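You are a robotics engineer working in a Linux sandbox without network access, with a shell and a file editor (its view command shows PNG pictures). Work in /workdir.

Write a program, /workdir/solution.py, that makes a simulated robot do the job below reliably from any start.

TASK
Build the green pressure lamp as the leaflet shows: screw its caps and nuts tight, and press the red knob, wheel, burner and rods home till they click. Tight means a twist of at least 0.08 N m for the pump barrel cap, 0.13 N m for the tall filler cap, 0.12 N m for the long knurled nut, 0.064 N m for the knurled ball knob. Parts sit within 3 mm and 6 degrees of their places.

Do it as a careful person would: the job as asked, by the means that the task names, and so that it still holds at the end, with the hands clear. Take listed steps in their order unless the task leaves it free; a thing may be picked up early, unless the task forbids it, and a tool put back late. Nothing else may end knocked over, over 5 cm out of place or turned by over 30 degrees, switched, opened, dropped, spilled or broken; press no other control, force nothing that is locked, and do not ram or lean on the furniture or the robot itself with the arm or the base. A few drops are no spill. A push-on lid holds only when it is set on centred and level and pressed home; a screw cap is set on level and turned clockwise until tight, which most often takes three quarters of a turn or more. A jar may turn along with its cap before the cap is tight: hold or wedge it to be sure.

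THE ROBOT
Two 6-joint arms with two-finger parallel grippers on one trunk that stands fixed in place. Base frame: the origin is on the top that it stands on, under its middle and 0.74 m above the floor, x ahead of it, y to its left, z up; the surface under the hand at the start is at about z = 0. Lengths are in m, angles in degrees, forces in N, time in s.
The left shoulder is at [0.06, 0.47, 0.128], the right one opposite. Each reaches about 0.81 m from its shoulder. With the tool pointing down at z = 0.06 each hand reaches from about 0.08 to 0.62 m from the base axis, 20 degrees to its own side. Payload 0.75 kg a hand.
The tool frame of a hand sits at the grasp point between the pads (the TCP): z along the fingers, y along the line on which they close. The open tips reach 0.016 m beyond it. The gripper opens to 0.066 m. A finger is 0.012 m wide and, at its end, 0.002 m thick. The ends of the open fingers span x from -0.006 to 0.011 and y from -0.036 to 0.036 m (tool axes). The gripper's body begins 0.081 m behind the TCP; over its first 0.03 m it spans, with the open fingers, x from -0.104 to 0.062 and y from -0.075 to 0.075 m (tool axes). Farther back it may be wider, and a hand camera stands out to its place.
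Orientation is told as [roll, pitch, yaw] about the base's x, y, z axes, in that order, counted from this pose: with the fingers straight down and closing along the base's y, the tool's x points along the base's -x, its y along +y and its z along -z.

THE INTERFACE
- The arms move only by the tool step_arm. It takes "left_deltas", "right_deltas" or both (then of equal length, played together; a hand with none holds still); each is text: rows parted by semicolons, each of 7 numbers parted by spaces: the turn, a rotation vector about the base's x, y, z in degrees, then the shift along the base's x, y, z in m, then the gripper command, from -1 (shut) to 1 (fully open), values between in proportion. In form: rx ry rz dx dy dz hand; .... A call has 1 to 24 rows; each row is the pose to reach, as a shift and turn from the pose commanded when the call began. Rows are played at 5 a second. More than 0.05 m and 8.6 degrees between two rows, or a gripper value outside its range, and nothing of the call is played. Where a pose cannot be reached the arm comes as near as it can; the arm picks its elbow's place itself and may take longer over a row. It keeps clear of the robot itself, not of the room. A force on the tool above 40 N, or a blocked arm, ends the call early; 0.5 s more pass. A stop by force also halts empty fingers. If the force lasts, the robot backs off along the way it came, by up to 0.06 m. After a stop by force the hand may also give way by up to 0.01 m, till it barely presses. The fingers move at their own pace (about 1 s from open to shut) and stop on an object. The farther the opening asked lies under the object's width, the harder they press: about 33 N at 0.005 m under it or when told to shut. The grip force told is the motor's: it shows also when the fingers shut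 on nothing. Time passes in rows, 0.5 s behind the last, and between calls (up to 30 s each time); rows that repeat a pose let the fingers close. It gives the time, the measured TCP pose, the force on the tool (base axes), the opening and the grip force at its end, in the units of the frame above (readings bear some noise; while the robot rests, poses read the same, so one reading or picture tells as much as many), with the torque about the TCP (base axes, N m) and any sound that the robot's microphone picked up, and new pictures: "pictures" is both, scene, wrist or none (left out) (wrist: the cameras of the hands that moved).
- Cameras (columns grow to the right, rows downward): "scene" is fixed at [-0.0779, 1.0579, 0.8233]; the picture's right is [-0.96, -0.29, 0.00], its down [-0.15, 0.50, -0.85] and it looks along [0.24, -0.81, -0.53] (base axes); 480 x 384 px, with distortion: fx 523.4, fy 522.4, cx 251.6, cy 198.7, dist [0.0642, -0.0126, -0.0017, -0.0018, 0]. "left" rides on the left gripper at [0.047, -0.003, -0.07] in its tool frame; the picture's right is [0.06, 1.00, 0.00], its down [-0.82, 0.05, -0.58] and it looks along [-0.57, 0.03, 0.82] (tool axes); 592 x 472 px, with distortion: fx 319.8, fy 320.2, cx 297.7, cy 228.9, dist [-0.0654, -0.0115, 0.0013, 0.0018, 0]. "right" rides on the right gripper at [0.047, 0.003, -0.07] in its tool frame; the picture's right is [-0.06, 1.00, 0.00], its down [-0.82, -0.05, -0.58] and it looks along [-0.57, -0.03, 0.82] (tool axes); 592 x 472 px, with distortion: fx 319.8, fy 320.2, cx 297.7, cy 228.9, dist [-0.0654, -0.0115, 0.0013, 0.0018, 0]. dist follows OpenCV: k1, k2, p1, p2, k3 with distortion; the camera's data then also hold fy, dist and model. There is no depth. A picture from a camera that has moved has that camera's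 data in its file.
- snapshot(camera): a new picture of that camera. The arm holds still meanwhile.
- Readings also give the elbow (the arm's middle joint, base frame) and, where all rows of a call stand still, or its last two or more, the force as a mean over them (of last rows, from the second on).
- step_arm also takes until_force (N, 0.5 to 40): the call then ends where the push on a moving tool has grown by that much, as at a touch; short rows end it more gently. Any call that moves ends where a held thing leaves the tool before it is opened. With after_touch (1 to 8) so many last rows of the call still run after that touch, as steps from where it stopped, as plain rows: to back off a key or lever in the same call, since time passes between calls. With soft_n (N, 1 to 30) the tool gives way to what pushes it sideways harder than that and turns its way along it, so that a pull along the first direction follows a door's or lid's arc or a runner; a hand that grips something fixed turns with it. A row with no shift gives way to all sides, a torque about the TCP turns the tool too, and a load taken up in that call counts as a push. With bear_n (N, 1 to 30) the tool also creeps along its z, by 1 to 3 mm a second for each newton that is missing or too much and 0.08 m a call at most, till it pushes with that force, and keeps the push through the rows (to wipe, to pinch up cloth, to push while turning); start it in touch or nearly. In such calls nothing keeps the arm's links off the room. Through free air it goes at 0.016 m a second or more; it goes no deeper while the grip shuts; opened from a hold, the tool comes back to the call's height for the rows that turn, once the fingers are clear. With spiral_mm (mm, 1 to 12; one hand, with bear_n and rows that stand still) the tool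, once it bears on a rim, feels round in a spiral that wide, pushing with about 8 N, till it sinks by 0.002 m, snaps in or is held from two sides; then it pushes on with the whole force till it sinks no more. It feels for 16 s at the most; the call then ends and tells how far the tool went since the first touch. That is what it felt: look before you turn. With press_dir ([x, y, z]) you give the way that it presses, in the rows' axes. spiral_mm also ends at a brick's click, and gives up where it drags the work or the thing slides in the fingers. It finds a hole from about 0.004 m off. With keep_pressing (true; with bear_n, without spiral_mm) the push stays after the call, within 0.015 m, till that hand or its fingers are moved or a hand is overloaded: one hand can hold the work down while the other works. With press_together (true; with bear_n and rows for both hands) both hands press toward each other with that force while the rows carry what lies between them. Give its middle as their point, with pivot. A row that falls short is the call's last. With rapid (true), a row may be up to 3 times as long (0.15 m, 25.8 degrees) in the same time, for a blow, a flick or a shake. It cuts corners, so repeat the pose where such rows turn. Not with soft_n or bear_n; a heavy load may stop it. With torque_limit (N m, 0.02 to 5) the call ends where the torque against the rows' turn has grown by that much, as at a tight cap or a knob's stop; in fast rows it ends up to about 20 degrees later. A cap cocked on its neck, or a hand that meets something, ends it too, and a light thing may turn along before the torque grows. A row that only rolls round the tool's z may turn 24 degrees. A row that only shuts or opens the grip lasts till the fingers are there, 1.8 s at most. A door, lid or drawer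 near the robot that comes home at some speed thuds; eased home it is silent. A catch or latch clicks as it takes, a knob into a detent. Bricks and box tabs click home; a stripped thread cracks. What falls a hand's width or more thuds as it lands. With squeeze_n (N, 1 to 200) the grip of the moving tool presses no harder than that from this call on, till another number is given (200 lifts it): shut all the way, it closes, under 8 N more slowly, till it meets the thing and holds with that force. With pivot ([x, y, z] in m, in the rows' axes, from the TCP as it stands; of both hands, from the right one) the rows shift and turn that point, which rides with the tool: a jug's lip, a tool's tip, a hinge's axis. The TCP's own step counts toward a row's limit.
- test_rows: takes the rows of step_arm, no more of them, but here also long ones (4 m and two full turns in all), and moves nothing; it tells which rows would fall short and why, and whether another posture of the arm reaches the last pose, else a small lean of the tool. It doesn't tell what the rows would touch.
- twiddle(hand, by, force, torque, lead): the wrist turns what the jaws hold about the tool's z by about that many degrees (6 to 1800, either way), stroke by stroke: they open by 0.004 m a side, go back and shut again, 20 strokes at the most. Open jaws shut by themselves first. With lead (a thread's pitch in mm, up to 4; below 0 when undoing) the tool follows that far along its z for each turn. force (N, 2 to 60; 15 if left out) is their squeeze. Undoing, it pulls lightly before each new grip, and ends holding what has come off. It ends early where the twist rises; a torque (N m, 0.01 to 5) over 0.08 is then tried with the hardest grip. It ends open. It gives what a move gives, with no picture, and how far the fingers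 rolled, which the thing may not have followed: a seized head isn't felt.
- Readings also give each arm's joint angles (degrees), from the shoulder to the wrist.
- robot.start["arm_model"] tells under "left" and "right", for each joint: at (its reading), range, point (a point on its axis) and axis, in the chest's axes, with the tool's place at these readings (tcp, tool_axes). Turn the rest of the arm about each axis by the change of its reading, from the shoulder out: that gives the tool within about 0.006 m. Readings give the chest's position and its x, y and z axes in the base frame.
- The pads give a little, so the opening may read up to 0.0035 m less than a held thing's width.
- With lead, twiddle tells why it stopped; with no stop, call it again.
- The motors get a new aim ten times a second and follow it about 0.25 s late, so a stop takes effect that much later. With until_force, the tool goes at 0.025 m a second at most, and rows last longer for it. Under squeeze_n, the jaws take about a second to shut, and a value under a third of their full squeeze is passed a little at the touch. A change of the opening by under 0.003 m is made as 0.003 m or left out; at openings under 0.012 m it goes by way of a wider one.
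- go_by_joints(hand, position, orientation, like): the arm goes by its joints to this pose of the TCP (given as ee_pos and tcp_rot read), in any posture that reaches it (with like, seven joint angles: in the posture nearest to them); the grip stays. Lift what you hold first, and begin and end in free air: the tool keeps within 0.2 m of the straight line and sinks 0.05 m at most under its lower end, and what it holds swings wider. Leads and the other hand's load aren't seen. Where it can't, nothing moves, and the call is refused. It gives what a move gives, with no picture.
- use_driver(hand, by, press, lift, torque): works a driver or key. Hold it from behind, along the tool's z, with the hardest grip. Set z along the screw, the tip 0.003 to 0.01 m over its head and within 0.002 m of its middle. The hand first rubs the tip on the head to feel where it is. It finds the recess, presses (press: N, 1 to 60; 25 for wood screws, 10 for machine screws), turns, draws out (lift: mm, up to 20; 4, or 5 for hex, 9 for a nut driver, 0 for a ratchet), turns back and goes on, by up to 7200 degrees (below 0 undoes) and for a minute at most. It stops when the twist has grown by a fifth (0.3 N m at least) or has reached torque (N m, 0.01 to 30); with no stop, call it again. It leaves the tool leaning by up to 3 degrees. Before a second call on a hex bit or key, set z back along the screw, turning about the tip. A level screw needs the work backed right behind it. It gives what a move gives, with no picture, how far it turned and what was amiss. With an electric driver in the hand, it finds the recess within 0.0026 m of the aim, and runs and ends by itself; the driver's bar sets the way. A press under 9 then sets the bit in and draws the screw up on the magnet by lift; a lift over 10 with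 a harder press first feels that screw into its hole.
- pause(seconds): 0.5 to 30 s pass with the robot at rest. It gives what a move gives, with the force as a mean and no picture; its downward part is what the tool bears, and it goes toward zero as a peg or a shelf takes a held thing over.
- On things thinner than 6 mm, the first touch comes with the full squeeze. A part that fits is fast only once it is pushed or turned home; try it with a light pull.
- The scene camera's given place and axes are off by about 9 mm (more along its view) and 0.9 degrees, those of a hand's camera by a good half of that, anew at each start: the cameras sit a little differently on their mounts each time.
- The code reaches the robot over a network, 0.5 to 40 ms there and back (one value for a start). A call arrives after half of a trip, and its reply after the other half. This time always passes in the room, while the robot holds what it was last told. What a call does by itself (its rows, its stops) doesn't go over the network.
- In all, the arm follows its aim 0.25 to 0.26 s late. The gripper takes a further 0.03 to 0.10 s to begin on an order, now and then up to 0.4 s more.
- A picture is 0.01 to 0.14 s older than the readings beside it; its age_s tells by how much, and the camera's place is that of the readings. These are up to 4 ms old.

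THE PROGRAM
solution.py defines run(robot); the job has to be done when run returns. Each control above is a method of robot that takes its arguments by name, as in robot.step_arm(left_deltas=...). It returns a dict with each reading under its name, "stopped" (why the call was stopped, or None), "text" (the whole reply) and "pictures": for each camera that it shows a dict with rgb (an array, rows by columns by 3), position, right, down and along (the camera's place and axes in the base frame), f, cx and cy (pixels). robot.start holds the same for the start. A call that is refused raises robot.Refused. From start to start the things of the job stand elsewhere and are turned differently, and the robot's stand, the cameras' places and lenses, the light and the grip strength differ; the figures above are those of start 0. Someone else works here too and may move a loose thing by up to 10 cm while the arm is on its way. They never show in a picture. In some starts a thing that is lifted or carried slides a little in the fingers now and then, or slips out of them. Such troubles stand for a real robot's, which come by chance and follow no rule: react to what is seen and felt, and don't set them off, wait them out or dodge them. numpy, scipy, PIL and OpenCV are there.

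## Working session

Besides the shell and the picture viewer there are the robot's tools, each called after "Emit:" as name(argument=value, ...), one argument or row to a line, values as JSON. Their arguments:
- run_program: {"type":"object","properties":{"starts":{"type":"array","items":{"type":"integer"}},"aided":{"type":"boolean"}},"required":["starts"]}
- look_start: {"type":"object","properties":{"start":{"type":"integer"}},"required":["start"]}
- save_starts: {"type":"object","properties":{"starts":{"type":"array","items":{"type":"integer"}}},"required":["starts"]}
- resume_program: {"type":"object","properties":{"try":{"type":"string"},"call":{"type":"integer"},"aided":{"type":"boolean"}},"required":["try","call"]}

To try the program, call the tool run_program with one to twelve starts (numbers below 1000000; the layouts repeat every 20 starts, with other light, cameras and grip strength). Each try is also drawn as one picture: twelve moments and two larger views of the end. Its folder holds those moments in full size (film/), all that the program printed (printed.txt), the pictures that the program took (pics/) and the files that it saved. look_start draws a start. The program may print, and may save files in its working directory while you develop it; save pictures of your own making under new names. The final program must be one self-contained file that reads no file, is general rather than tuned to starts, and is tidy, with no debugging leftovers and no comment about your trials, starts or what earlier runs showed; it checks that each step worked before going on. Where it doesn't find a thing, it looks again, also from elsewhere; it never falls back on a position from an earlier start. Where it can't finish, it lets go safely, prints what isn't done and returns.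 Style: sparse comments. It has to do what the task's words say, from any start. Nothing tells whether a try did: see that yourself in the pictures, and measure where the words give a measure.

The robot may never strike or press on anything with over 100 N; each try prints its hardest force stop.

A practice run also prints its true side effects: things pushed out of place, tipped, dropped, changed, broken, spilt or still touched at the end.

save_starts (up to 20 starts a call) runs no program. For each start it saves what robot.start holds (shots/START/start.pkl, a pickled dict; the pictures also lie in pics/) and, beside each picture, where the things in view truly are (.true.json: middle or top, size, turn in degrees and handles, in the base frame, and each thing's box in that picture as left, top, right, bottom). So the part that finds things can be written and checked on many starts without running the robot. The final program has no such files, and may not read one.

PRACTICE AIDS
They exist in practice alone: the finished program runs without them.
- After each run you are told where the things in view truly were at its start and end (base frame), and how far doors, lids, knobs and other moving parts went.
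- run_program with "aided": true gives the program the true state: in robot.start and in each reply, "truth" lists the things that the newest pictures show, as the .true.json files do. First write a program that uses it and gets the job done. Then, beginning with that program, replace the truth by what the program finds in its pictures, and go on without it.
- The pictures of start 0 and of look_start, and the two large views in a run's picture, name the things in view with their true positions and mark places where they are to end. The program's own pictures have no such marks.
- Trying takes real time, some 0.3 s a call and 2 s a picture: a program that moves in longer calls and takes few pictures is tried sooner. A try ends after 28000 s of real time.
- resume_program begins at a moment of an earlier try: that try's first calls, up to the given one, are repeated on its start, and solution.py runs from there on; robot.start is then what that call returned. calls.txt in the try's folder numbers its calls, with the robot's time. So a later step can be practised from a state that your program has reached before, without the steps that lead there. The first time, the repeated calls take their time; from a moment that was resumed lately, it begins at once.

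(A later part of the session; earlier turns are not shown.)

```bash
cd /workdir/dev; cat p3_view.py p4_arm.py
```

```text
# ---------------------------------------------------------------- pictures

class Thing:
    """A rigid body. Its pose is kept in the frame of what carries it: the board, a part or a hand."""

    def __init__(self, name, shapes, local=None, parent=None):
        self.name, self.shapes, self.parent, self.slot = name, shapes, parent, None
        self.local, self.firm = np.eye(4) if local is None else local, True
        self.middles = np.array([s.middle for s in shapes])
        self.sizes = np.array([s.size for s in shapes])
        self.cloud = np.vstack([s.cloud(5 * MM) for s in shapes])
        self.middle = (self.cloud.min(0) + self.cloud.max(0)) / 2 * Z
        self.outline = self.cloud[np.unique(np.round(self.cloud / (9 * MM)), axis=0, return_index=True)[1]]

    @property
    def T(self):
        return self.local if self.parent is None else self.parent.T @ self.local

    def at(self, T):
        """A copy that stands free at the pose T."""
        twin = copy.copy(self)
        twin.local, twin.parent, twin.slot = T, None, None
        return twin

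    def state(self):
        return self.local

    def correct(self, state, d):
        self.local = nudge(state, d)

    def sway(self, n):
        """How the thing moves in the board's frame as the filter's n numbers change."""
        A = np.zeros((6, n)) if self.parent is None else self.parent.sway(n)
        if self.slot is not None:
            A[:, self.slot] = carry(np.eye(4) if self.parent is None else self.parent.T) @ lever(self.local[:3, 3])
        return A


def cast(things, eye, rays, through=(GLASS,)):
    """Distance, stuff and owner of what each ray meets first."""
    depth, stuff, owner = np.full(len(rays), np.inf), np.full(len(rays), GREY), np.full(len(rays), -1)
    for i, thing in enumerate(things):
        T = thing.T
        o, d = apply(inv(T), eye), rays @ T[:3, :3]
        to = thing.middles - o
        along = to @ d.T
        near = ((to * to).sum(1) - thing.sizes ** 2)[:, None] < along * np.maximum(along, 0)
        for shape, mask in zip(thing.shapes, near):
            k = np.flatnonzero(mask)
            if len(k) and shape.stuff[0] not in through:
                t, m = shape.hit(o, d[k])
                front = t < depth[k]
                depth[k[front]], stuff[k[front]], owner[k[front]] = t[front], m[front], i
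    return depth, stuff, owner


def ramp(value, no, yes):
    return np.clip((value - no) * (2 / (yes - no)) - 1, -1, 1)


def evidence(stuff, tone):
    """From -1 to 1, how well tones (light, red and blue, against those of the board) suit the stuff."""
    light, red, blue = np.moveaxis(tone, -1, 0)
    if stuff == GREEN:
        return ramp(red, -0.25, -0.42)
    if stuff == BRASS:
        shine = np.minimum.reduce([ramp(light, 0, 0.2), ramp(red, -0.03, -0.09), ramp(blue + 1.2 * red, 0.1, -0.15)])
        return np.minimum(np.maximum(ramp(blue, -0.1, -0.27), shine), ramp(red, -0.75, -0.5))
    if stuff == RED:
        return ramp(red, 0.3, 0.55)
    if stuff in (DARK, FINGER):
        return np.minimum.reduce([ramp(light, -0.45, -0.75), ramp(blue, 0.03, 0.18), ramp(np.abs(red), 0.5, 0.35)])
    if stuff == WHITE:
        return np.minimum(ramp(light, -0.3, 0), ramp(blue, 0.1, 0.27))
    if stuff == MATT:
        return np.minimum(ramp(light, -1.1, -0.8), ramp(blue, 0.08, 0.24))
    if stuff == HOLE:
        return ramp(light, -0.7, -1.3)
    return np.zeros_like(light)


class View:
    """One picture. Points in it are given in ideal pixels: undistorted, from the optical axis."""

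    def __init__(self, picture, T, wood):
        self.T = T
        self.f, self.fy = picture['f'], picture.get('fy', picture['f'])
        self.centre = picture['cx'], picture['cy']
        self.dist = np.array(picture.get('dist', np.zeros(5)), float).tolist()
        self.rgb = cv2.GaussianBlur(np.asarray(picture['rgb'], np.float32), (0, 0), 0.6)
        self.wood = np.zeros(3, np.float32)
        tones = self.tones(self.rgb[::4, ::4]).reshape(-1, 3)
        tones = tones[(np.abs(tones - wood) < (0.5, 0.12, 0.13)).all(1)]
        self.wood = np.float32(wood) if len(tones) < 500 else np.median(tones, 0)

    def tones(self, rgb):
        return np.log(rgb + 6) @ np.float32([[1 / 3, 1, 0], [1 / 3, -1, -1], [1 / 3, 0, 1]]) - self.wood

    def pixels(self, uv):
        x, y = (np.asarray(uv[..., k] / self.f, np.float32).clip(-1.3, 1.3) for k in (0, 1))
        k1, k2, p1, p2, k3 = self.dist
        s = x * x + y * y
        radial = 1 + s * (k1 + s * (k2 + s * k3))
        return (self.centre[0] + self.f * (x * radial + 2 * p1 * x * y + p2 * (s + 2 * x * x)),
                self.centre[1] + self.fy * (y * radial + 2 * p2 * x * y + p1 * (s + 2 * y * y)))

    def sample(self, image, uv):
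        return cv2.remap(image, *self.pixels(uv), cv2.INTER_LINEAR, borderMode=cv2.BORDER_REPLICATE)

    def within(self, uv, margin=4):
        u, v = self.pixels(uv)
        h, w = self.rgb.shape[:2]
        return (u > margin) & (u < w - 1 - margin) & (v > margin) & (v < h - 1 - margin)

    def project(self, P):
        c = (P - self.T[:3, 3]) @ self.T[:3, :3]
        return self.f * c[..., :2] / np.maximum(c[..., 2:], 1e-4)

    def rays(self, uv):
        return unit(np.c_[uv, np.full(len(uv), self.f)]) @ self.T[:3, :3].T

    def slopes(self, P):
        """How the pixels of the points change as the points move: (n, 2, 3)."""
        c = (P - self.T[:3, 3]) @ self.T[:3, :3]
        J = np.zeros((len(P), 2, 3))
        J[:, 0, 0] = J[:, 1, 1] = 1
        J[:, :, 2] = -c[:, :2] / c[:, 2:]
        return self.f / c[:, 2, None, None] * J @ self.T[:3, :3].T


class Edges:
    """The points of the things' edges that a view should show, with the stuff on their two sides."""

    def __init__(self, view, things, scene, step=5.0, whole=False):
        eye = view.T[:3, 3]
        P, ways, owner, kind = [np.zeros((0, 3))], [np.zeros((0, 3))], [[]], [[]]
        self.source = []
        for i, thing in enumerate(things):
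            T = thing.T
            local, to = apply(inv(T), eye), apply(T, thing.middles) - eye
            far = norm(to, axis=1)
            for shape, d, ahead in zip(thing.shapes, far, to @ view.T[:3, 2]):
                if whole or ahead + shape.size > 0.6 * (d - shape.size):
                    tags, way = shape.edges(local, step * max(d, 0.06) / view.f)
                    self.source.append((thing, shape, tags))
                    P.append(apply(T, shape.points(tags)))
                    ways.append(way @ T[:3, :3].T)
                    owner.append(np.full(len(tags), i))
                    kind.append(np.full(len(tags), shape.stuff[0]))
        P, ways, owner, kind = np.vstack(P), np.vstack(ways), np.concatenate(owner), np.concatenate(kind)
        k = np.flatnonzero((whole | view.within(view.project(P))) & ((P - eye) @ view.T[:3, 2] > 0.02))
        k = k[cast(scene, eye, unit(P[k] - eye))[0] > norm(P[k] - eye, axis=1) - 0.8 * MM]
        uv, tangent = view.project(P[k]), unit(np.einsum('nij,nj->ni', view.slopes(P[k]), ways[k]))
        normal = tangent[:, ::-1] * [1, -1]
        depth, stuff, _ = (v.reshape(2, -1) for v in cast(scene, eye, view.rays(np.r_[uv - 1.6 * normal, uv + 1.6 * normal])))
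        keep = ((stuff == FINGER).any(0) == (kind[k] == FINGER)) & ~np.isin(stuff, (FINGER, DARK, BODY)).all(0)
        self.index = k[keep]
        self.P, self.owner = P[self.index], owner[self.index].astype(int)
        self.uv, self.normal, self.stuff = uv[keep], normal[keep], stuff[:, keep]
        self.push = np.einsum('ni,nij->nj', self.normal, view.slopes(self.P))


OPPONENT = np.array([[0.33, 0.34, 0.33], [1.1, -1.1, 0], [0.5, 0.5, -1.0]], np.float32)


def crossings(view, edges, reach, count=3):
    """Offsets along the normals at which the picture has edges, and how well each suits."""
    s = np.arange(-reach - 2, reach + 3.0)
    rgb = view.sample(view.rgb, edges.uv[:, None] + s[:, None] * edges.normal[:, None])
    line, tones = rgb @ OPPONENT.T, view.tones(rgb)
    step = norm(line[:, 2:] - line[:, :-2], axis=2)
    a, b, c = step[:, :-2], step[:, 1:-1], step[:, 2:]
    contrast = b / (line[:, :-4, 0] + line[:, 4:, 0] + 80)
    merit = ((b >= a) & (b > c)) * contrast ** 2 / (contrast ** 2 + 0.06 ** 2)
    for stuff in set(edges.stuff.ravel()) & {GREEN, BRASS, RED, DARK, FINGER, MATT}:
        for own, other, near, far in ((0, 1, np.s_[:-4], np.s_[4:]), (1, 0, np.s_[4:], np.s_[:-4])):
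            k = np.flatnonzero(edges.stuff[own] == stuff)
            suits = evidence(stuff, tones[k])
            alone = np.isin(edges.stuff[other, k], (GREY, WOOD))[:, None]
            merit[k] *= (1 + 0.75 * np.minimum(suits[:, near], 0)) * (1 - 0.5 * alone * np.maximum(suits[:, far], 0))
    offset = s[2:-2] + 0.5 * (a - c) / np.minimum(a - 2 * b + c, -1e-6)
    best = np.argsort(-merit * (1 - 0.5 * np.abs(s[2:-2]) / reach), 1)[:, :count]
    merit = np.take_along_axis(merit, best, 1)
    return np.where(merit > 0, np.take_along_axis(offset, best, 1), 0), merit


# ---------------------------------------------------------------- arms (in axes at the shoulder)

UPPER, KINK, FORE, TOOL = np.hypot(0.0595, 0.3), np.arctan2(0.0595, 0.3), 0.3, 0.1998
LIMITS = np.array([(-74, -45, 28, -140, 20, -166), (74, 66, 168, 140, 121, 166)]) * DEG
OPEN = 0.066


def spins(axis, a):
    K = np.cross(np.eye(3), axis)
    return np.eye(3) + np.sin(a)[..., None, None] * K + (1 - np.cos(a))[..., None, None] * (K @ K)


def frames(t, R):
    T = np.zeros(np.broadcast_shapes(t.shape[:-1], R.shape[:-2]) + (4, 4))
    T[..., :3, :3], T[..., :3, 3], T[..., 3, 3] = R, t, 1
    return T


def chain(Q):
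    """The tool's poses at the joint angles Q, with the joints' points and axes."""
    R, p, points, axes = np.eye(3), np.zeros(Q.shape[:-1] + (3,)), [], []
    links = [(0, 0, 0), (0.0595, 0, 0.3), (0, 0, FORE), (0, 0, 0), (0, 0, 0), (0, 0, TOOL)]
    for j, (axis, link) in enumerate(zip((Z, Y, Y, Z, Y, Z), links)):
        R = R @ spins(axis, Q[..., j])
        points.append(p)
        axes.append(R @ axis)
        p = p + R @ link
    return frames(p, R), np.stack(points, -2), np.stack(axes, -2)


def jacobian(q):
    T, points, axes = chain(q)
    return T, np.c_[np.cross(axes, T[:3, 3] - points), axes].T


def angles(T):
    """The joint angles for tool poses, elbow up and wrist bent down; NaN out of reach."""
    w = T[..., :3, 3] - TOOL * T[..., :3, 2]
    far, slope = norm(w, axis=-1), np.arctan2(np.hypot(w[..., 0], w[..., 1]), w[..., 2])
    with np.errstate(invalid='ignore'):
        upper = slope - np.arccos((UPPER ** 2 + far ** 2 - FORE ** 2) / (2 * UPPER * far)) - KINK
        fore = slope + np.arccos((FORE ** 2 + far ** 2 - UPPER ** 2) / (2 * FORE * far))
    waist = np.arctan2(w[..., 1], w[..., 0])
    M = spins(Y, -fore) @ spins(Z, -waist) @ T[..., :3, :3]
    return np.stack([waist, upper, fore - upper, np.arctan2(M[..., 1, 2], M[..., 0, 2]),
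                     np.arccos(M[..., 2, 2].clip(-1, 1)), np.arctan2(M[..., 2, 1], -M[..., 2, 0])], -1)


def loads(Q):
    """The lever of the hand's weight about each joint."""
    T, points, axes = chain(Q)
    return -np.cross(axes, (T[..., :3, 3] - 0.11 * T[..., :3, 2])[..., None, :] - points)[..., 2]


def read_pose(position, rpy):
    return frame(position, Rotation.from_euler('xyz', rpy, degrees=True).as_matrix() @ np.diag([-1.0, 1, -1]))


class Arm:
    """One arm: its readings, what has been learnt of their errors, and its commands."""

    BASE, ZERO, SAG, MOUNT, DRIFT = (slice(k, k + 6) for k in range(0, 30, 6))
    WANDER = spread(0.35, 0.1)
    UNKNOWN = block_diag(spread([6, 3, 2], 0.4), np.diag([0.1, 0.8, 0.8, 3, 3, 3.5]) ** 2 * DEG ** 2,
                         np.diag([0.01, 0.6, 1.2, 2, 2, 0.01]) ** 2 * DEG ** 2, spread([6, 6, 9], 0.6), WANDER)

    def __init__(self, world, side, start):
        self.world, self.side, self.slot = world, side, None
        self.shoulder = np.array(start['arm_model'][side]['point'][1]) + np.round(start['chest position'], 3)
        self.signs = np.array([-1, 1, 1, -1, 1, -1]) if side == 'left' else np.ones(6)
        self.errors, self.wood = np.zeros(30), (4.78, 0.235, -0.415)
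        self.q = self.other = None
        self.hand, self.held, self.sure = 1.0, None, False
        self.slack = np.zeros(6)
        self.friction = np.array([(0, 0, 0.14, 0), (0, -2.7, 0.3, 1.8), (-0.35, 0, 0.5, 0),
                                  (0, -3, 0.13, 0), (-0.1, 0, 0.22, 0), (0, 0, 0.2, 0)]) * DEG
        self.doubt = np.array([np.diag([0.1, 0.3, 0.08, 0.3]), np.diag([0.3, 1, 0.3, 0.7]), np.diag([0.4, 0.5, 0.2, 0.3]),
                               *[np.diag([0.1, 1, 0.08, 0.3])] * 3]) ** 2 * DEG ** 2
        self.fingers = [Thing('finger', FINGERS[k], parent=self) for k in (-1, 1)]
        self.body, self.forearm = Thing('hand', HAND, parent=self), Thing('forearm', FOREARM)
        self.read(start)
        self.command = chain(self.q + self.lag(self.q)[0])[0]
        camera = start['pictures'][side]
        self.mount = inv(read_pose(start[side + '_ee_pos'], start[side + '_tcp_rot'])) @ frame(
            camera['position'], np.array([camera['right'], camera['down'], camera['along']]).T)
        self.mount[:3, :3] = rot(rotvec(self.mount[:3, :3]))

    def read(self, reply):
        q = np.array(reply[self.side + '_joint angles'])[[0, 1, 3, 4, 5, 6]] * self.signs * DEG
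        self.reading = shifted(read_pose(reply[self.side + '_ee_pos'], reply[self.side + '_tcp_rot']), -self.shoulder)
        T, J = jacobian(q)
        weight = np.r_[np.full(3, 1 / (0.07 * MM)), np.full(3, 1 / (0.04 * DEG))]
        J, e = J * weight[:, None], gap(self.reading, T) * weight
        q = q + np.linalg.solve(J.T @ J + np.eye(6) / (0.04 * DEG) ** 2, J.T @ e)
        self.travel = 0 if self.q is None else norm(q - self.q)
        self.q, self.opening = q, reply[self.side + '_opening']
        self.force, self.moment = (np.array(reply[self.side + key]) for key in ('_force', '_moment'))
        for thing, k in zip(self.fingers, (-1, 1)):
            thing.local = frame(k * Y * self.opening / 2)
        self.correct(self.errors, 0)

    def state(self):
        return self.errors

    def correct(self, state, d):
        self.errors = e = state + d
        self.base = nudge(frame(self.shoulder), e[self.BASE])
        self.load = loads(self.q)
        T, self.J = jacobian(self.q + e[self.ZERO] + e[self.SAG] * self.load)
        self.T = nudge(self.base @ T, e[self.DRIFT])

    def sway(self, n):
        A, L = np.zeros((6, n)), lever(self.T[:3, 3])
        J = L @ np.kron(np.eye(2), self.base[:3, :3]) @ self.J
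        A[:, self.slot] = np.c_[lever(self.base[:3, 3]), J, J * self.load, np.zeros((6, 6)), L]
        return A

    def camera(self):
        return self.T @ nudge(self.mount, self.errors[self.MOUNT])

    def camera_sway(self, n):
        A = self.sway(n)
        A[:, self.slot][:, self.MOUNT] = carry(self.T) @ lever(self.mount[:3, 3])
        return A

    def posed(self, Q):
        """The tool's true poses and the joints' points at the readings Q."""
        T, points, _ = chain(Q + self.errors[self.ZERO] + self.errors[self.SAG] * loads(Q))
        return self.base @ T, apply(self.base, points)

    def bulk(self, q, opening):
        """The fingers, hand and forearm at a posture, as things that hide others."""
        T, joints = self.posed(q)
        fingers = [thing.at(T @ frame(k * Y * opening / 2)) for thing, k in zip(self.fingers, (-1, 1))]
        return [*fingers, self.body.at(T), self.forearm.at(frame(joints[2], swing(Z, unit(joints[3] - joints[2]))))]

    def solve(self, T):
        """The readings at which the tool truly has the poses T."""
        drift = self.errors[self.DRIFT]
        Q = angles(inv(self.base) @ frames(T[..., :3, 3] - drift[:3], rot(-drift[3:]) @ T[..., :3, :3]))
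        Q = Q - self.errors[self.ZERO]
        return Q - self.errors[self.SAG] * loads(Q - self.errors[self.SAG] * loads(Q))

    def lag(self, Q):
        """How far the joints hang behind their command, and how far friction holds them either way."""
        g = loads(Q)
        a, b, c, d = self.friction.T
        return a + b * g, np.maximum(c + d * np.abs(g), 0.05 * DEG)

    def learn(self, ways):
        lead = np.nan_to_num(angles(self.command) - self.q)
        for j in np.flatnonzero(ways):
            h = np.array([1, self.load[j], ways[j], ways[j] * abs(self.load[j])])
            gain = self.doubt[j] @ h / (h @ self.doubt[j] @ h + (0.25 * DEG) ** 2)
            self.friction[j] += gain * np.clip(lead[j] - h @ self.friction[j], -0.7 * DEG, 0.7 * DEG)
            self.doubt[j] -= np.outer(gain, h @ self.doubt[j])

    def send(self, poses, **options):
        """Commands the poses, one a row or more. Returns whether the arm was let through."""
        poses = self.split(poses)
        for k in range(0, len(poses), 24):
            steps = [gap(T, self.command) for T in poses[k:k + 24]]
            rows = ['%.3f %.3f %.3f %.5f %.5f %.5f %.4f' % (*d[3:] / DEG, *d[:3], self.hand) for d in steps]
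            reply = self.world.call('step_arm', **{self.side + '_deltas': '; '.join(rows)}, **options)
            self.command = poses[k:k + 24][-1]
            if reply['stopped'] or 'out of reach' in reply['text']:
                self.command, self.sure, self.slack = self.reading, False, np.zeros(6)
                return False
        return True

    def grip(self, opening, **options):
        self.hand = 2 * np.clip(opening / OPEN, 0, 1) - 1
        self.send([self.command], **options)

    def follow(self, Q, stride=30 * MM, learn=False, pace=6.5 * DEG, **options):
        """Follows a joint path that begins where the arm is, leading each joint by its lag."""
        T = chain(Q)[0]
        turn = np.arccos(np.clip((np.einsum('nij,nij->n', T[1:, :3, :3], T[:-1, :3, :3]) - 1) / 2, -1, 1))
        cost = np.maximum(norm(np.diff(T[:, :3, 3], axis=0), axis=1) / stride, turn / pace)
        cost = np.r_[0, np.cumsum(np.maximum(cost, np.abs(np.diff(Q, axis=0)).max(1) / (9 * DEG)))]
        n = max(1, int(np.ceil(cost[-1])))
        marks = np.linspace(0, cost[-1], n + 1)
        if n > 2:
            marks = np.r_[0, marks[1] / 3, marks[1:-1], marks[-1] - marks[1] / 3, marks[-1]]
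        Q = np.array([np.interp(marks, cost, column) for column in Q.T]).T
        middle, play = self.lag(Q)
        slack, stuck, run, aims = self.slack.copy(), Q[0].copy(), np.zeros(6), []
        bias = np.nan_to_num(angles(self.command) - self.q - middle[0] - slack * play[0])
        for k in range(1, len(Q)):
            moved = np.abs(Q[k] - stuck) > 0.04 * DEG
            way = np.where(moved, np.sign(Q[k] - stuck), slack)
            run = np.where(way == slack, run, 0) + (Q[k] - stuck) * moved
            slack, stuck = way, np.where(moved, Q[k], stuck)
            aims.append(Q[k] + middle[k] + slack * play[k] + bias * np.exp(-(norm(Q[k] - Q[0]) / 0.25) ** 2))
        if not self.send(chain(np.array(aims))[0], **options):
            return False
        self.slack = slack
        if learn and self.sure and norm(Q[-1] - Q[0]) > 0.25:
            self.learn(np.where(np.abs(run) > 1.5 * DEG, slack, 0))
        return True

    def split(self, poses):
        """Puts in rows wherever a step would be too long."""
        out, last = [], self.command
        for T in poses:
            d = gap(T, last)
            rolls = norm(d[:3]) + norm(np.cross(d[3:], last[:3, 2])) < 1e-6
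            n = int(max(norm(d[:3]) / 0.049, norm(d[3:]) / ((23 if rolls else 8.5) * DEG))) + 1
            out += [nudge(last, d * (k + 1) / n) for k in range(n)]
            last = T
        return out

    def anchor(self):
        """Makes the commanded pose known, by giving one outright."""
        q = self.q + self.lag(self.q)[0]
        T = shifted(chain(q)[0], self.shoulder)
        rpy = Rotation.from_matrix(T[:3, :3] @ np.diag([-1.0, 1, -1])).as_euler('xyz', degrees=True)
        try:
            self.world.call('go_by_joints', hand=self.side, position=T[:3, 3].tolist(), orientation=rpy.tolist(),
                            like=np.insert(q * self.signs / DEG, 2, 0).tolist())
        except self.world.robot.Refused:
            return
        self.command, self.slack, self.sure = chain(q)[0], np.zeros(6), True
```

```bash
cd /workdir/dev; cat p5_world.py p6_find.py
```

```text
# ---------------------------------------------------------------- the filter

RANDOM = np.random.default_rng(1)


def explore(J, offsets, merit, S, reach):
    """The pose change that best matches the edges, by rounds of ever finer random trials."""
    k = RANDOM.permutation(len(J))[:260]
    J, s, inverse = J[k], np.arange(-reach - 4, reach + 5), np.linalg.inv(S)
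    trials = RANDOM.normal(size=(150 * reach, len(S))) @ np.linalg.cholesky(S).T
    trials[0] = 0
    for width in np.geomspace(max(reach / 7, 1.5), 1.0, 3 + reach // 8):
        table = (merit[k, None] * np.exp(-0.5 * ((s[:, None] - offsets[k, None]) / width) ** 2)).max(2)
        table[:, [0, -1]] = table.mean(1, keepdims=True) / 2
        table = np.log(1 + table / (table.mean(1, keepdims=True) + 0.1))
        at = np.clip(trials @ J.T + reach + 4.5, 0, len(s) - 1).astype(int)
        score = table[np.arange(len(k)), at].sum(1) * min(0.5, 50 / len(k))
        score -= 0.5 * (trials @ inverse * trials).sum(1)
        best = trials[np.argsort(-score)[:40]]
        scatter = np.linalg.cholesky(np.linalg.inv(4 * inverse + J.T @ J / len(k) / (0.6 * width) ** 2))
        trials = np.r_[best, np.repeat(best, 20, 0) + RANDOM.normal(size=(800, len(S))) @ scatter.T]
    return best[0]


def match(J, offsets, merit, S, z0, d):
    """Draws the change d to the nearest edges; z0 is how far the prior's middle lies behind."""
    for sigma in np.geomspace(1.4, 0.6, 7):
        w = merit * np.exp(-0.5 * ((offsets - (J @ d)[:, None]) / sigma) ** 2)
        w = w / (w.sum(1, keepdims=True) + 0.15)
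        H = (J.T * w.sum(1)) @ J / (2 * sigma) ** 2
        pull = np.linalg.solve(np.eye(len(S)) + H @ S, J.T @ (w * offsets).sum(1) / (2 * sigma) ** 2 + H @ z0)
        d = S @ pull - z0
    return d, pull, H, w.sum(1)


class World:
    """Both arms' errors and all parts' poses, in one Kalman filter that is fed with edges."""

    def __init__(self, robot):
        self.robot, self.members, self.P, self.sounds = robot, [], np.zeros((0, 0)), []
        self.troubles = Trouble, robot.Refused, ValueError, np.linalg.LinAlgError
        self.last_seen, self.fixed, self.setbacks = {}, set(), 0
        self.arms = [Arm(self, side, robot.start) for side in ('left', 'right')]
        self.left, self.right = self.arms
        self.left.other, self.right.other = self.right, self.left
        for arm in self.arms:
            arm.correct(arm.errors, np.r_[-0.335, 0.055, np.zeros(28)])
            self.enrol(arm, arm.UNKNOWN)
        self.loosen(50, 1.5)
        self.board = Thing('board', SHAPES['board'])
        self.kit = {name: Thing(name, SHAPES[name.rstrip(' 1234')]) for name in ('tank', *PARTS)}
        self.things = {'board': self.board}

    def call(self, control, **arguments):
        reply = self.listen(getattr(self.robot, control)(**arguments))
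        for arm in self.arms:
            arm.read(reply)
            keep, k = np.exp(-arm.travel / 0.6), np.arange(len(self.P))[arm.slot][arm.DRIFT]
            self.P[k] *= keep
            self.P[:, k] *= keep
            self.P[np.ix_(k, k)] += (1 - keep ** 2) * arm.WANDER
            arm.correct(np.r_[arm.errors[:-6], keep * arm.errors[-6:]], 0)
        return reply

    def listen(self, reply):
        self.sounds += [line for line in reply['text'].splitlines() if line.startswith('heard')]
        return reply

    def clicked(self):
        return any(word in sound for sound in self.sounds for word in ('snap', 'click'))

    def enrol(self, member, cov):
        member.slot = slice(len(self.P), len(self.P) + len(cov))
        self.members.append(member)
        self.P = block_diag(self.P, cov)

    def loosen(self, shift, turn):
        """Allows for the board having slid."""
        A = np.zeros((len(self.P), 6))
        for arm in self.arms:
            A[arm.slot][arm.BASE] = lever(-arm.base[:3, 3])
        self.P += A @ spread([shift, shift, 0], [0, 0, turn]) @ A.T

    def put(self, name, local, cov, parent=None):
        """Enters a part afresh."""
        thing = self.things[name] = self.kit[name]
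        if thing.slot is None:
            self.enrol(thing, cov)
        thing.local, thing.parent = local, parent
        self.P[thing.slot], self.P[:, thing.slot] = 0, 0
        self.P[thing.slot, thing.slot] = cov
        return thing

    def lose(self, thing):
        thing.local, thing.parent = self.things.pop(thing.name).T, None
        self.last_seen[thing.name] = thing.T

    def update(self, H, miss, noise):
        gain = self.P @ H.T @ np.linalg.inv(H @ self.P @ H.T + noise)
        for member in self.members:
            member.correct(member.state(), (gain @ miss)[member.slot])
        self.P = self.P - gain @ H @ self.P

    def blur(self, thing, cov):
        self.P[thing.slot, thing.slot] += cov

    def jostle(self, shift):
        """Allows for the tank having turned and slid between its cleats, and the board with it."""
        self.blur(self.things['tank'], spread([shift, shift, 0], [0, 0, shift]))
        self.loosen(0.3 * shift, 0.05 * shift)

    def save(self):
        return self.P.copy(), [member.state() for member in self.members]

    def load(self, saved):
        self.P = saved[0].copy()
        for member, state in zip(self.members, saved[1]):
            member.correct(state, np.zeros(len(self.P))[member.slot])

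    def scene(self, eye):
        return [*self.things.values(), *self.left.fingers, *self.right.fingers, *eye.other.bulk(eye.other.q, 0)[2:]]

    def snap(self, arm):
        reply = self.listen(self.robot.snapshot(camera=arm.side))
        arm.view = view = View(reply['pictures'][arm.side], arm.camera(), arm.wood)
        view.arm, view.placed, arm.wood = arm, True, view.wood
        return view

    def stamp(self, view):
        """Notes where the camera and the hands are now thought to have been for the picture."""
        arm, other = view.arm, view.arm.other
        view.T, view.hands = arm.camera(), arm.bulk(arm.q, arm.opening)[:2] + other.bulk(other.q, other.opening)

    def stack(self, host):
        """A thing with all that stands firm on it."""
        return [host] + [t for t in self.things.values() if t.parent is host and t.firm]

    def register(self, view, things=None, need=0.43):
        """Fits the picture to what stands firm, with growing allowance for a shoved lamp and for the arm's errors."""
        things = things or [t for t in self.things.values() if t.firm]
        best = before = self.save()
        most = 0.85 * need
        for shove, doubt in ((0, 0), (6, 0), (1, 0.1), (2, 0.2), (4, 0.4), (4, 0.4), (7, 0.7)):
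            self.load(before)
            self.P[view.arm.slot, view.arm.slot] += doubt ** 2 * view.arm.UNKNOWN
            self.loosen(20 * doubt, 2 * doubt)
            self.jostle(shove)
            if shove and not doubt:
                self.fit([view], self.stack(self.things['tank']))
            share = self.fit([view], things) - (0.15 * need + 0.1 * doubt) * (shove > 0)
            if share > most:
                best, most = self.save(), share
            if most > need or shove and best is not before:
                break
        self.load(best)
        self.stamp(view)
        return best is not before

    def fit(self, views, things, need=0.0, floor=spread(0.1, 0.1)):
        """Fits the things' edges to the pictures. Returns the share that matched; under need, nothing changes."""
        n, before = len(self.P), self.save()
        dx, share = np.zeros(n), 0.0
        for turn in range(4):
            blocks, A, seen = [], [], []
            for view in views:
                view.T, eye = view.arm.camera(), view.arm.camera_sway(n)
                edges = Edges(view, things, self.scene(view.arm), 6.0 if len(things) > 2 else 4.0)
                seen += [(view, edges)] * (len(edges.P) > 0)
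                for i in np.unique(edges.owner):
                    P, g = edges.P[edges.owner == i], edges.push[edges.owner == i]
                    blocks.append(np.c_[g, np.cross(P - P.mean(0), g)])
                    A.append(lever(-P.mean(0)) @ (things[i].sway(n) - eye))
            if sum(len(block) for block in blocks) < 12:
                share = 0.0
                break
            J, A = block_diag(*blocks), np.vstack(A)
            S, z0 = A @ self.P @ A.T + np.kron(np.eye(len(blocks)), floor), A @ dx
            if turn == 0:
                doubt = np.percentile(np.sqrt(((J @ S) * J).sum(1)), 90)
            reach = int(np.clip(2.5 * doubt + 2.5, 3, 45))
            offsets, merit = (np.vstack(v) for v in zip(*[crossings(*pair, reach, 3 if reach < 10 else 6) for pair in seen]))
            d = np.zeros(len(S))
            if doubt > 1.3:
                near = np.linalg.inv(np.linalg.inv(S) + (turn > 0) * J.T @ J / len(J) / (0.5 * doubt) ** 2)
                d = explore(J, offsets, merit, near, reach)
            d, pull, H, hits = match(J, offsets, merit, S, z0, d)
            dx, share = self.P @ A.T @ pull, hits.mean()
            for member, state in zip(self.members, before[1]):
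                member.correct(state, dx[member.slot])
            doubt = min(doubt, np.percentile(np.abs(J @ d), 90)) / 4
            if doubt < 0.5:
                break
        if share <= need:
            self.load(before)
        else:
            K = self.P @ A.T
            self.P = self.P - K @ np.linalg.solve(np.eye(len(S)) + H @ S, H @ K.T)
            self.P = (self.P + self.P.T) / 2
        for view in views:
            self.stamp(view)
        self.count = [len(edges.P) for _, edges in seen]  #D
        return share


# ---------------------------------------------------------------- finding things

class Chart:
    """A picture made ready for searching: undistorted maps of edges by direction, of colours and of what is hidden."""

    HALF = np.array([330, 264])
    COARSE = 4

    def __init__(self, view, known):
        self.view = view
        grid = np.stack(np.meshgrid(*[np.arange(-h, h, dtype=np.float32) for h in self.HALF]), -1)
        rgb = view.sample(view.rgb, grid)
        coarse = grid[2::self.COARSE, 2::self.COARSE]
        depth, stuff, _ = (v.reshape(coarse.shape[:2]) for v in cast(known + view.hands, view.T[:3, 3], view.rays(coarse.reshape(-1, 2))))
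        blind = cv2.dilate((np.isin(stuff, (FINGER, BODY)) | ~view.within(coarse)).astype(np.uint8), np.ones((3, 3)))
        self.depth = np.pad(np.where(blind, 0, depth)[1:-1, 1:-1], 1)
        tones = rgb @ OPPONENT.T
        gx, gy = (cv2.Sobel(tones, -1, *d) / 4 for d in ((1, 0), (0, 1)))
        xx, xy, yy = (gx * gx).sum(2), (gx * gy).sum(2), (gy * gy).sum(2)
        power = (xx + yy) / (2 * cv2.blur(tones[..., 0], (5, 5)) + 80) ** 2
        strength, angle = power / (power + 0.06 ** 2), np.arctan2(2 * xy, xx - yy)
        self.edges = []
        for a in np.arange(8) * np.pi / 4:
            edge = cv2.dilate(strength * np.maximum(np.cos(angle - np.float32(a)), 0) ** 2, np.ones((3, 3)))
            self.edges.append((100 * (cv2.blur(edge, (3, 3)) - 0.5 * cv2.blur(edge, (21, 21)))).astype(np.int8))
        self.edges = np.array(self.edges)
        tones = view.tones(cv2.blur(rgb, (3, 3)))
        self.colours = np.array([(100 * evidence(stuff, tones)).astype(np.int8) for stuff in range(ANY + 1)])

    def at(self, uv):
        u, v = (np.clip(uv[..., k] + self.HALF[k] + 0.5, 0, 2 * self.HALF[k] - 1).astype(np.int32) for k in (0, 1))
        return v, u

    def tint(self, stuff, P):
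        """The evidence for the stuff at the points, 0 where they cannot be seen."""
        v, u = self.at(self.view.project(P))
        seen = self.depth[v // self.COARSE, u // self.COARSE] > norm(P - self.view.T[:3, 3], axis=-1) - 12 * MM
        return self.colours[stuff, v, u] * seen / 100

    def scores(self, thing, shifts, step=6.0, inset=2.5):
        """For each shift of the thing: the sums of edge and of colour evidence, and the number of points seen."""
        view = self.view
        edges = Edges(view, [thing], [thing], step, whole=True)
        P = edges.P.astype(np.float32) + shifts[:, None].astype(np.float32)
        uv = view.project(P)
        v, u = self.at(uv)
        seen = self.depth[v // self.COARSE, u // self.COARSE] > norm(P - view.T[:3, 3], axis=2) - 12 * MM
        way = np.round(np.arctan2(*edges.normal.T[::-1]) / (np.pi / 8)).astype(int) % 8
        colour = 0
        for side, stuff, other in zip((-inset, inset), edges.stuff, edges.stuff[::-1]):
            there = self.at(uv + side * edges.normal)
            colour = colour + np.where(stuff == GREY, -0.5 * np.maximum(self.colours[(other, *there)], 0),
                                       self.colours[(stuff, *there)])
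        return np.array([(self.edges[way, v, u] * seen).sum(1) / 100, (colour * seen).sum(1) / 100, seen.sum(1)])


def square(half, pitch):
    s = np.arange(-half, half + pitch / 2, pitch) * MM
    return np.array([(x, y, 0) for x in s for y in s])


def lock(world, view, half):
    """Finds the tank within half millimetres of where it is thought to be, and the board from there."""
    tank, arm = world.things['tank'], view.arm
    chart, shifts = Chart(view, []), square(half, 4)
    _, colour, seen = chart.scores(tank, shifts, 14.0, 7.0)
    shift = shifts[np.argmax(colour / (seen + 60))]
    middle = tank.T[:3, 3] + 0.06 * Z
    g = view.slopes((middle + shift)[None])[0]
    H = np.c_[g, np.cross(middle + shift, g)] @ -arm.camera_sway(len(world.P))
    world.update(H, g @ shift, 7 ** 2 * np.eye(2))


def polish(thing, views, known, S):
    """Fits one part to several pictures; returns the share of its edges that matched, and their number."""
    start, hits = thing.local, np.zeros(0)
    for reach in (9, 4, 3):
        seen = [(view, Edges(view, [thing], [thing, *known, *view.hands], 3.5)) for view in views]
        seen = [(view, edges) for view, edges in seen if len(edges.P)]
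        if not seen:
            return 0.0, 0
        centre = apply(thing.T, thing.cloud.mean(0))
        J = np.vstack([np.c_[e.push, np.cross(e.P - centre, e.push)] for _, e in seen])
        offsets, merit = (np.vstack(v) for v in zip(*[crossings(view, e, reach) for view, e in seen]))
        L = lever(centre - thing.T[:3, 3])
        z0 = np.linalg.solve(L, gap(thing.local, start))
        d, _, _, hits = match(J, offsets, merit, S, z0, explore(J, offsets, merit, S, reach) if reach > 4 else np.zeros(6))
        thing.local = nudge(thing.local, L @ d)
    return hits.mean(), len(hits)


def attitudes(part, fallen):
    """The turns in which a part may stand, or lie."""
    if part.name == 'burner':
        return [rot(Z * yaw) @ rot(Y * 72 * DEG) @ rot(Z * roll * DEG) for yaw in np.arange(40) * 9 * DEG
                for roll in ((150, 180, 210, 0, 45, 90, 270, 315) if fallen else (150, 180, 210))]
    radius, height = np.ptp(part.cloud, axis=0)[1:] / (2, 1)
    n = int(np.clip(height / (0.8 * MM), 24, 60))
    lying = [rot(Z * yaw) @ rot(Y * 90 * DEG) for yaw in np.arange(n) * 2 * np.pi / n]
    if not fallen:
        return lying[:n // 2] if part.name == 'nut' else [np.eye(3)]
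    standing = [rot(Z * yaw * DEG) @ R for R in (np.eye(3), rot(X * np.pi))[:2 - (part.name in REVERSIBLE)]
                for yaw in (range(0, 360, 30) if len(part.shapes) > 1 else (0,))]
    return standing * int(height < 5 * radius) + lying * int(height > 0.85 * radius and part.name != 'hood')


def candidates(part, charts, known, zone, fallen, extra=()):
    """The poses in the zone (two corners) that best explain the pictures, as (share, number, pose)."""
    low, high = np.array(zone, float) * MM
    counts = np.ceil((high - low) / 0.11).astype(int)
    size, clutter = (high - low) / counts, cKDTree(np.vstack([apply(t.T, t.cloud) for t in known[1:]]))
    grid = np.array(list(itertools.product(*[np.arange(-s / 2, s / 2 + 2 * MM, 3 * MM) for s in size], [0.0])))
    stuff, rough = part.shapes[0].stuff[-2 if part.name == 'hood' else 2], []
    for tile in np.ndindex(*counts):
        centre = np.r_[low + (np.array(tile) + 0.5) * size, 0]
        level, sky = floor(centre + grid), centre + 30 * Z
        top = np.maximum(30 - cast(known, sky, unit(grid - 30 * Z))[0], 0)
        ground = np.r_[(grid + level[:, None] * Z)[top < 0.06], (grid + top[:, None] * Z)[(top > 0.06) & fallen]]
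        for R in attitudes(part, fallen):
            centre[2] = ((part.middle - part.cloud) @ R[2]).max()
            shifts = ground[clutter.query(centre + ground, distance_upper_bound=5 * MM)[0] > 5 * MM]
            if stuff in (BRASS, GREEN, RED, DARK):
                marks = (centre + shifts)[:, None] + min(4 * MM, centre[2] / 3) * np.array([X, -X, Y, -Y])
                shifts = shifts[sum(chart.tint(stuff, marks).mean(1) for chart in charts) > 0.3]
            if len(shifts):
                thing = part.at(frame(centre - R @ part.middle, R))
                edge, colour, seen = sum(chart.scores(thing, shifts) for chart in charts)
                score = (edge + 0.25 * colour) / (seen + 0.3 * seen.max() + 20)
                for _ in range(3):
                    k = score.argmax()
                    rough.append((score[k], centre + shifts[k], shifted(thing.local, shifts[k])))
                    score[norm(shifts - shifts[k], axis=1) < 15 * MM] = -9
    chosen = []
    for score, place, T in sorted(rough, key=lambda r: -r[0]):
        near = [other for at, other in chosen if norm(place - at) < 10 * MM]
        new = all(T[:3, 2] @ other[:3, 2] < 0.8 for other in near) and len(near) < 1 + 2 * fallen
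        if len(chosen) < 5 + 9 * fallen and score > 0 and new:
            chosen.append((place, T))
    loose = spread([3, 3, 2 + 2 * fallen], 10 if part.name == 'burner' else [3 + 3 * fallen, 3 + 3 * fallen, 8])
    ghosts = [part.at(T) for T in (*extra, *[T for _, T in chosen])]
    return [(*polish(ghost, [chart.view for chart in charts], known, loose), ghost.local) for ghost in ghosts]


def enough(name):
    """The share of a part's edges that has to match."""
    return 0.33 if name == 'burner' else 0.45


def find(world, zones, views, fallen=False, extra=()):
    """Enters the parts that the pictures show in their zones; the best match has first claim to a spot."""
    known, options = list(world.things.values()), []
    charts = [Chart(view, known) for view in views if view.placed]
    for name, zone in zones.items() if charts else ():
        middle = np.r_[np.mean(zone, 0) * MM, 0]
        near = sorted(charts, key=lambda chart: norm(chart.view.T[:3, 3] + 0.2 * chart.view.T[:3, 2] - middle))
        likely = [*extra, HOMES[name]] if name in HOMES else extra
        for share, count, T in candidates(world.kit[name], near[:4 if name in LARGE or fallen else 9], known, zone,
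                                          fallen, likely):
            options.append((share * count / (count + 6) - enough(name), name, T))
    say('  find', ' '.join('%s %.2f %s' % (name, merit, pose(T)) for merit, name, T in sorted(options, key=lambda o: -o[0])[:3]))  #D
    for merit, name, T in sorted(options, key=lambda option: -option[0]):
        others = cKDTree(np.vstack([apply(t.T, t.cloud) for t in world.things.values()][1:]))
        crowded = (others.query(apply(T, world.kit[name].outline))[0] < 3 * MM).mean() > (0.5 if fallen else 0.2)
        if merit > 0 and name not in world.things and not crowded:
            world.put(name, T, spread(1, 3))


def track(views, part, near, far):
    """Fits one part to pictures. It is taken to have moved far only where that explains them clearly better.
    Returns whether it was seen."""
    world, need = views[0].arm.world, enough(part.name)
    before = world.save()
    best, most = before, max(need - 0.15, 0.26)
    for cov, handicap in ((near, 0.0), (0.2 * far, 0.08), (far, 0.13)):
        world.load(before)
        world.blur(part, cov)
        share = world.fit(views, world.stack(part)) - handicap
        if share > most:
            best, most = world.save(), share
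        if most > need + 0.15:
            break
    world.load(best)
    return best is not before
```

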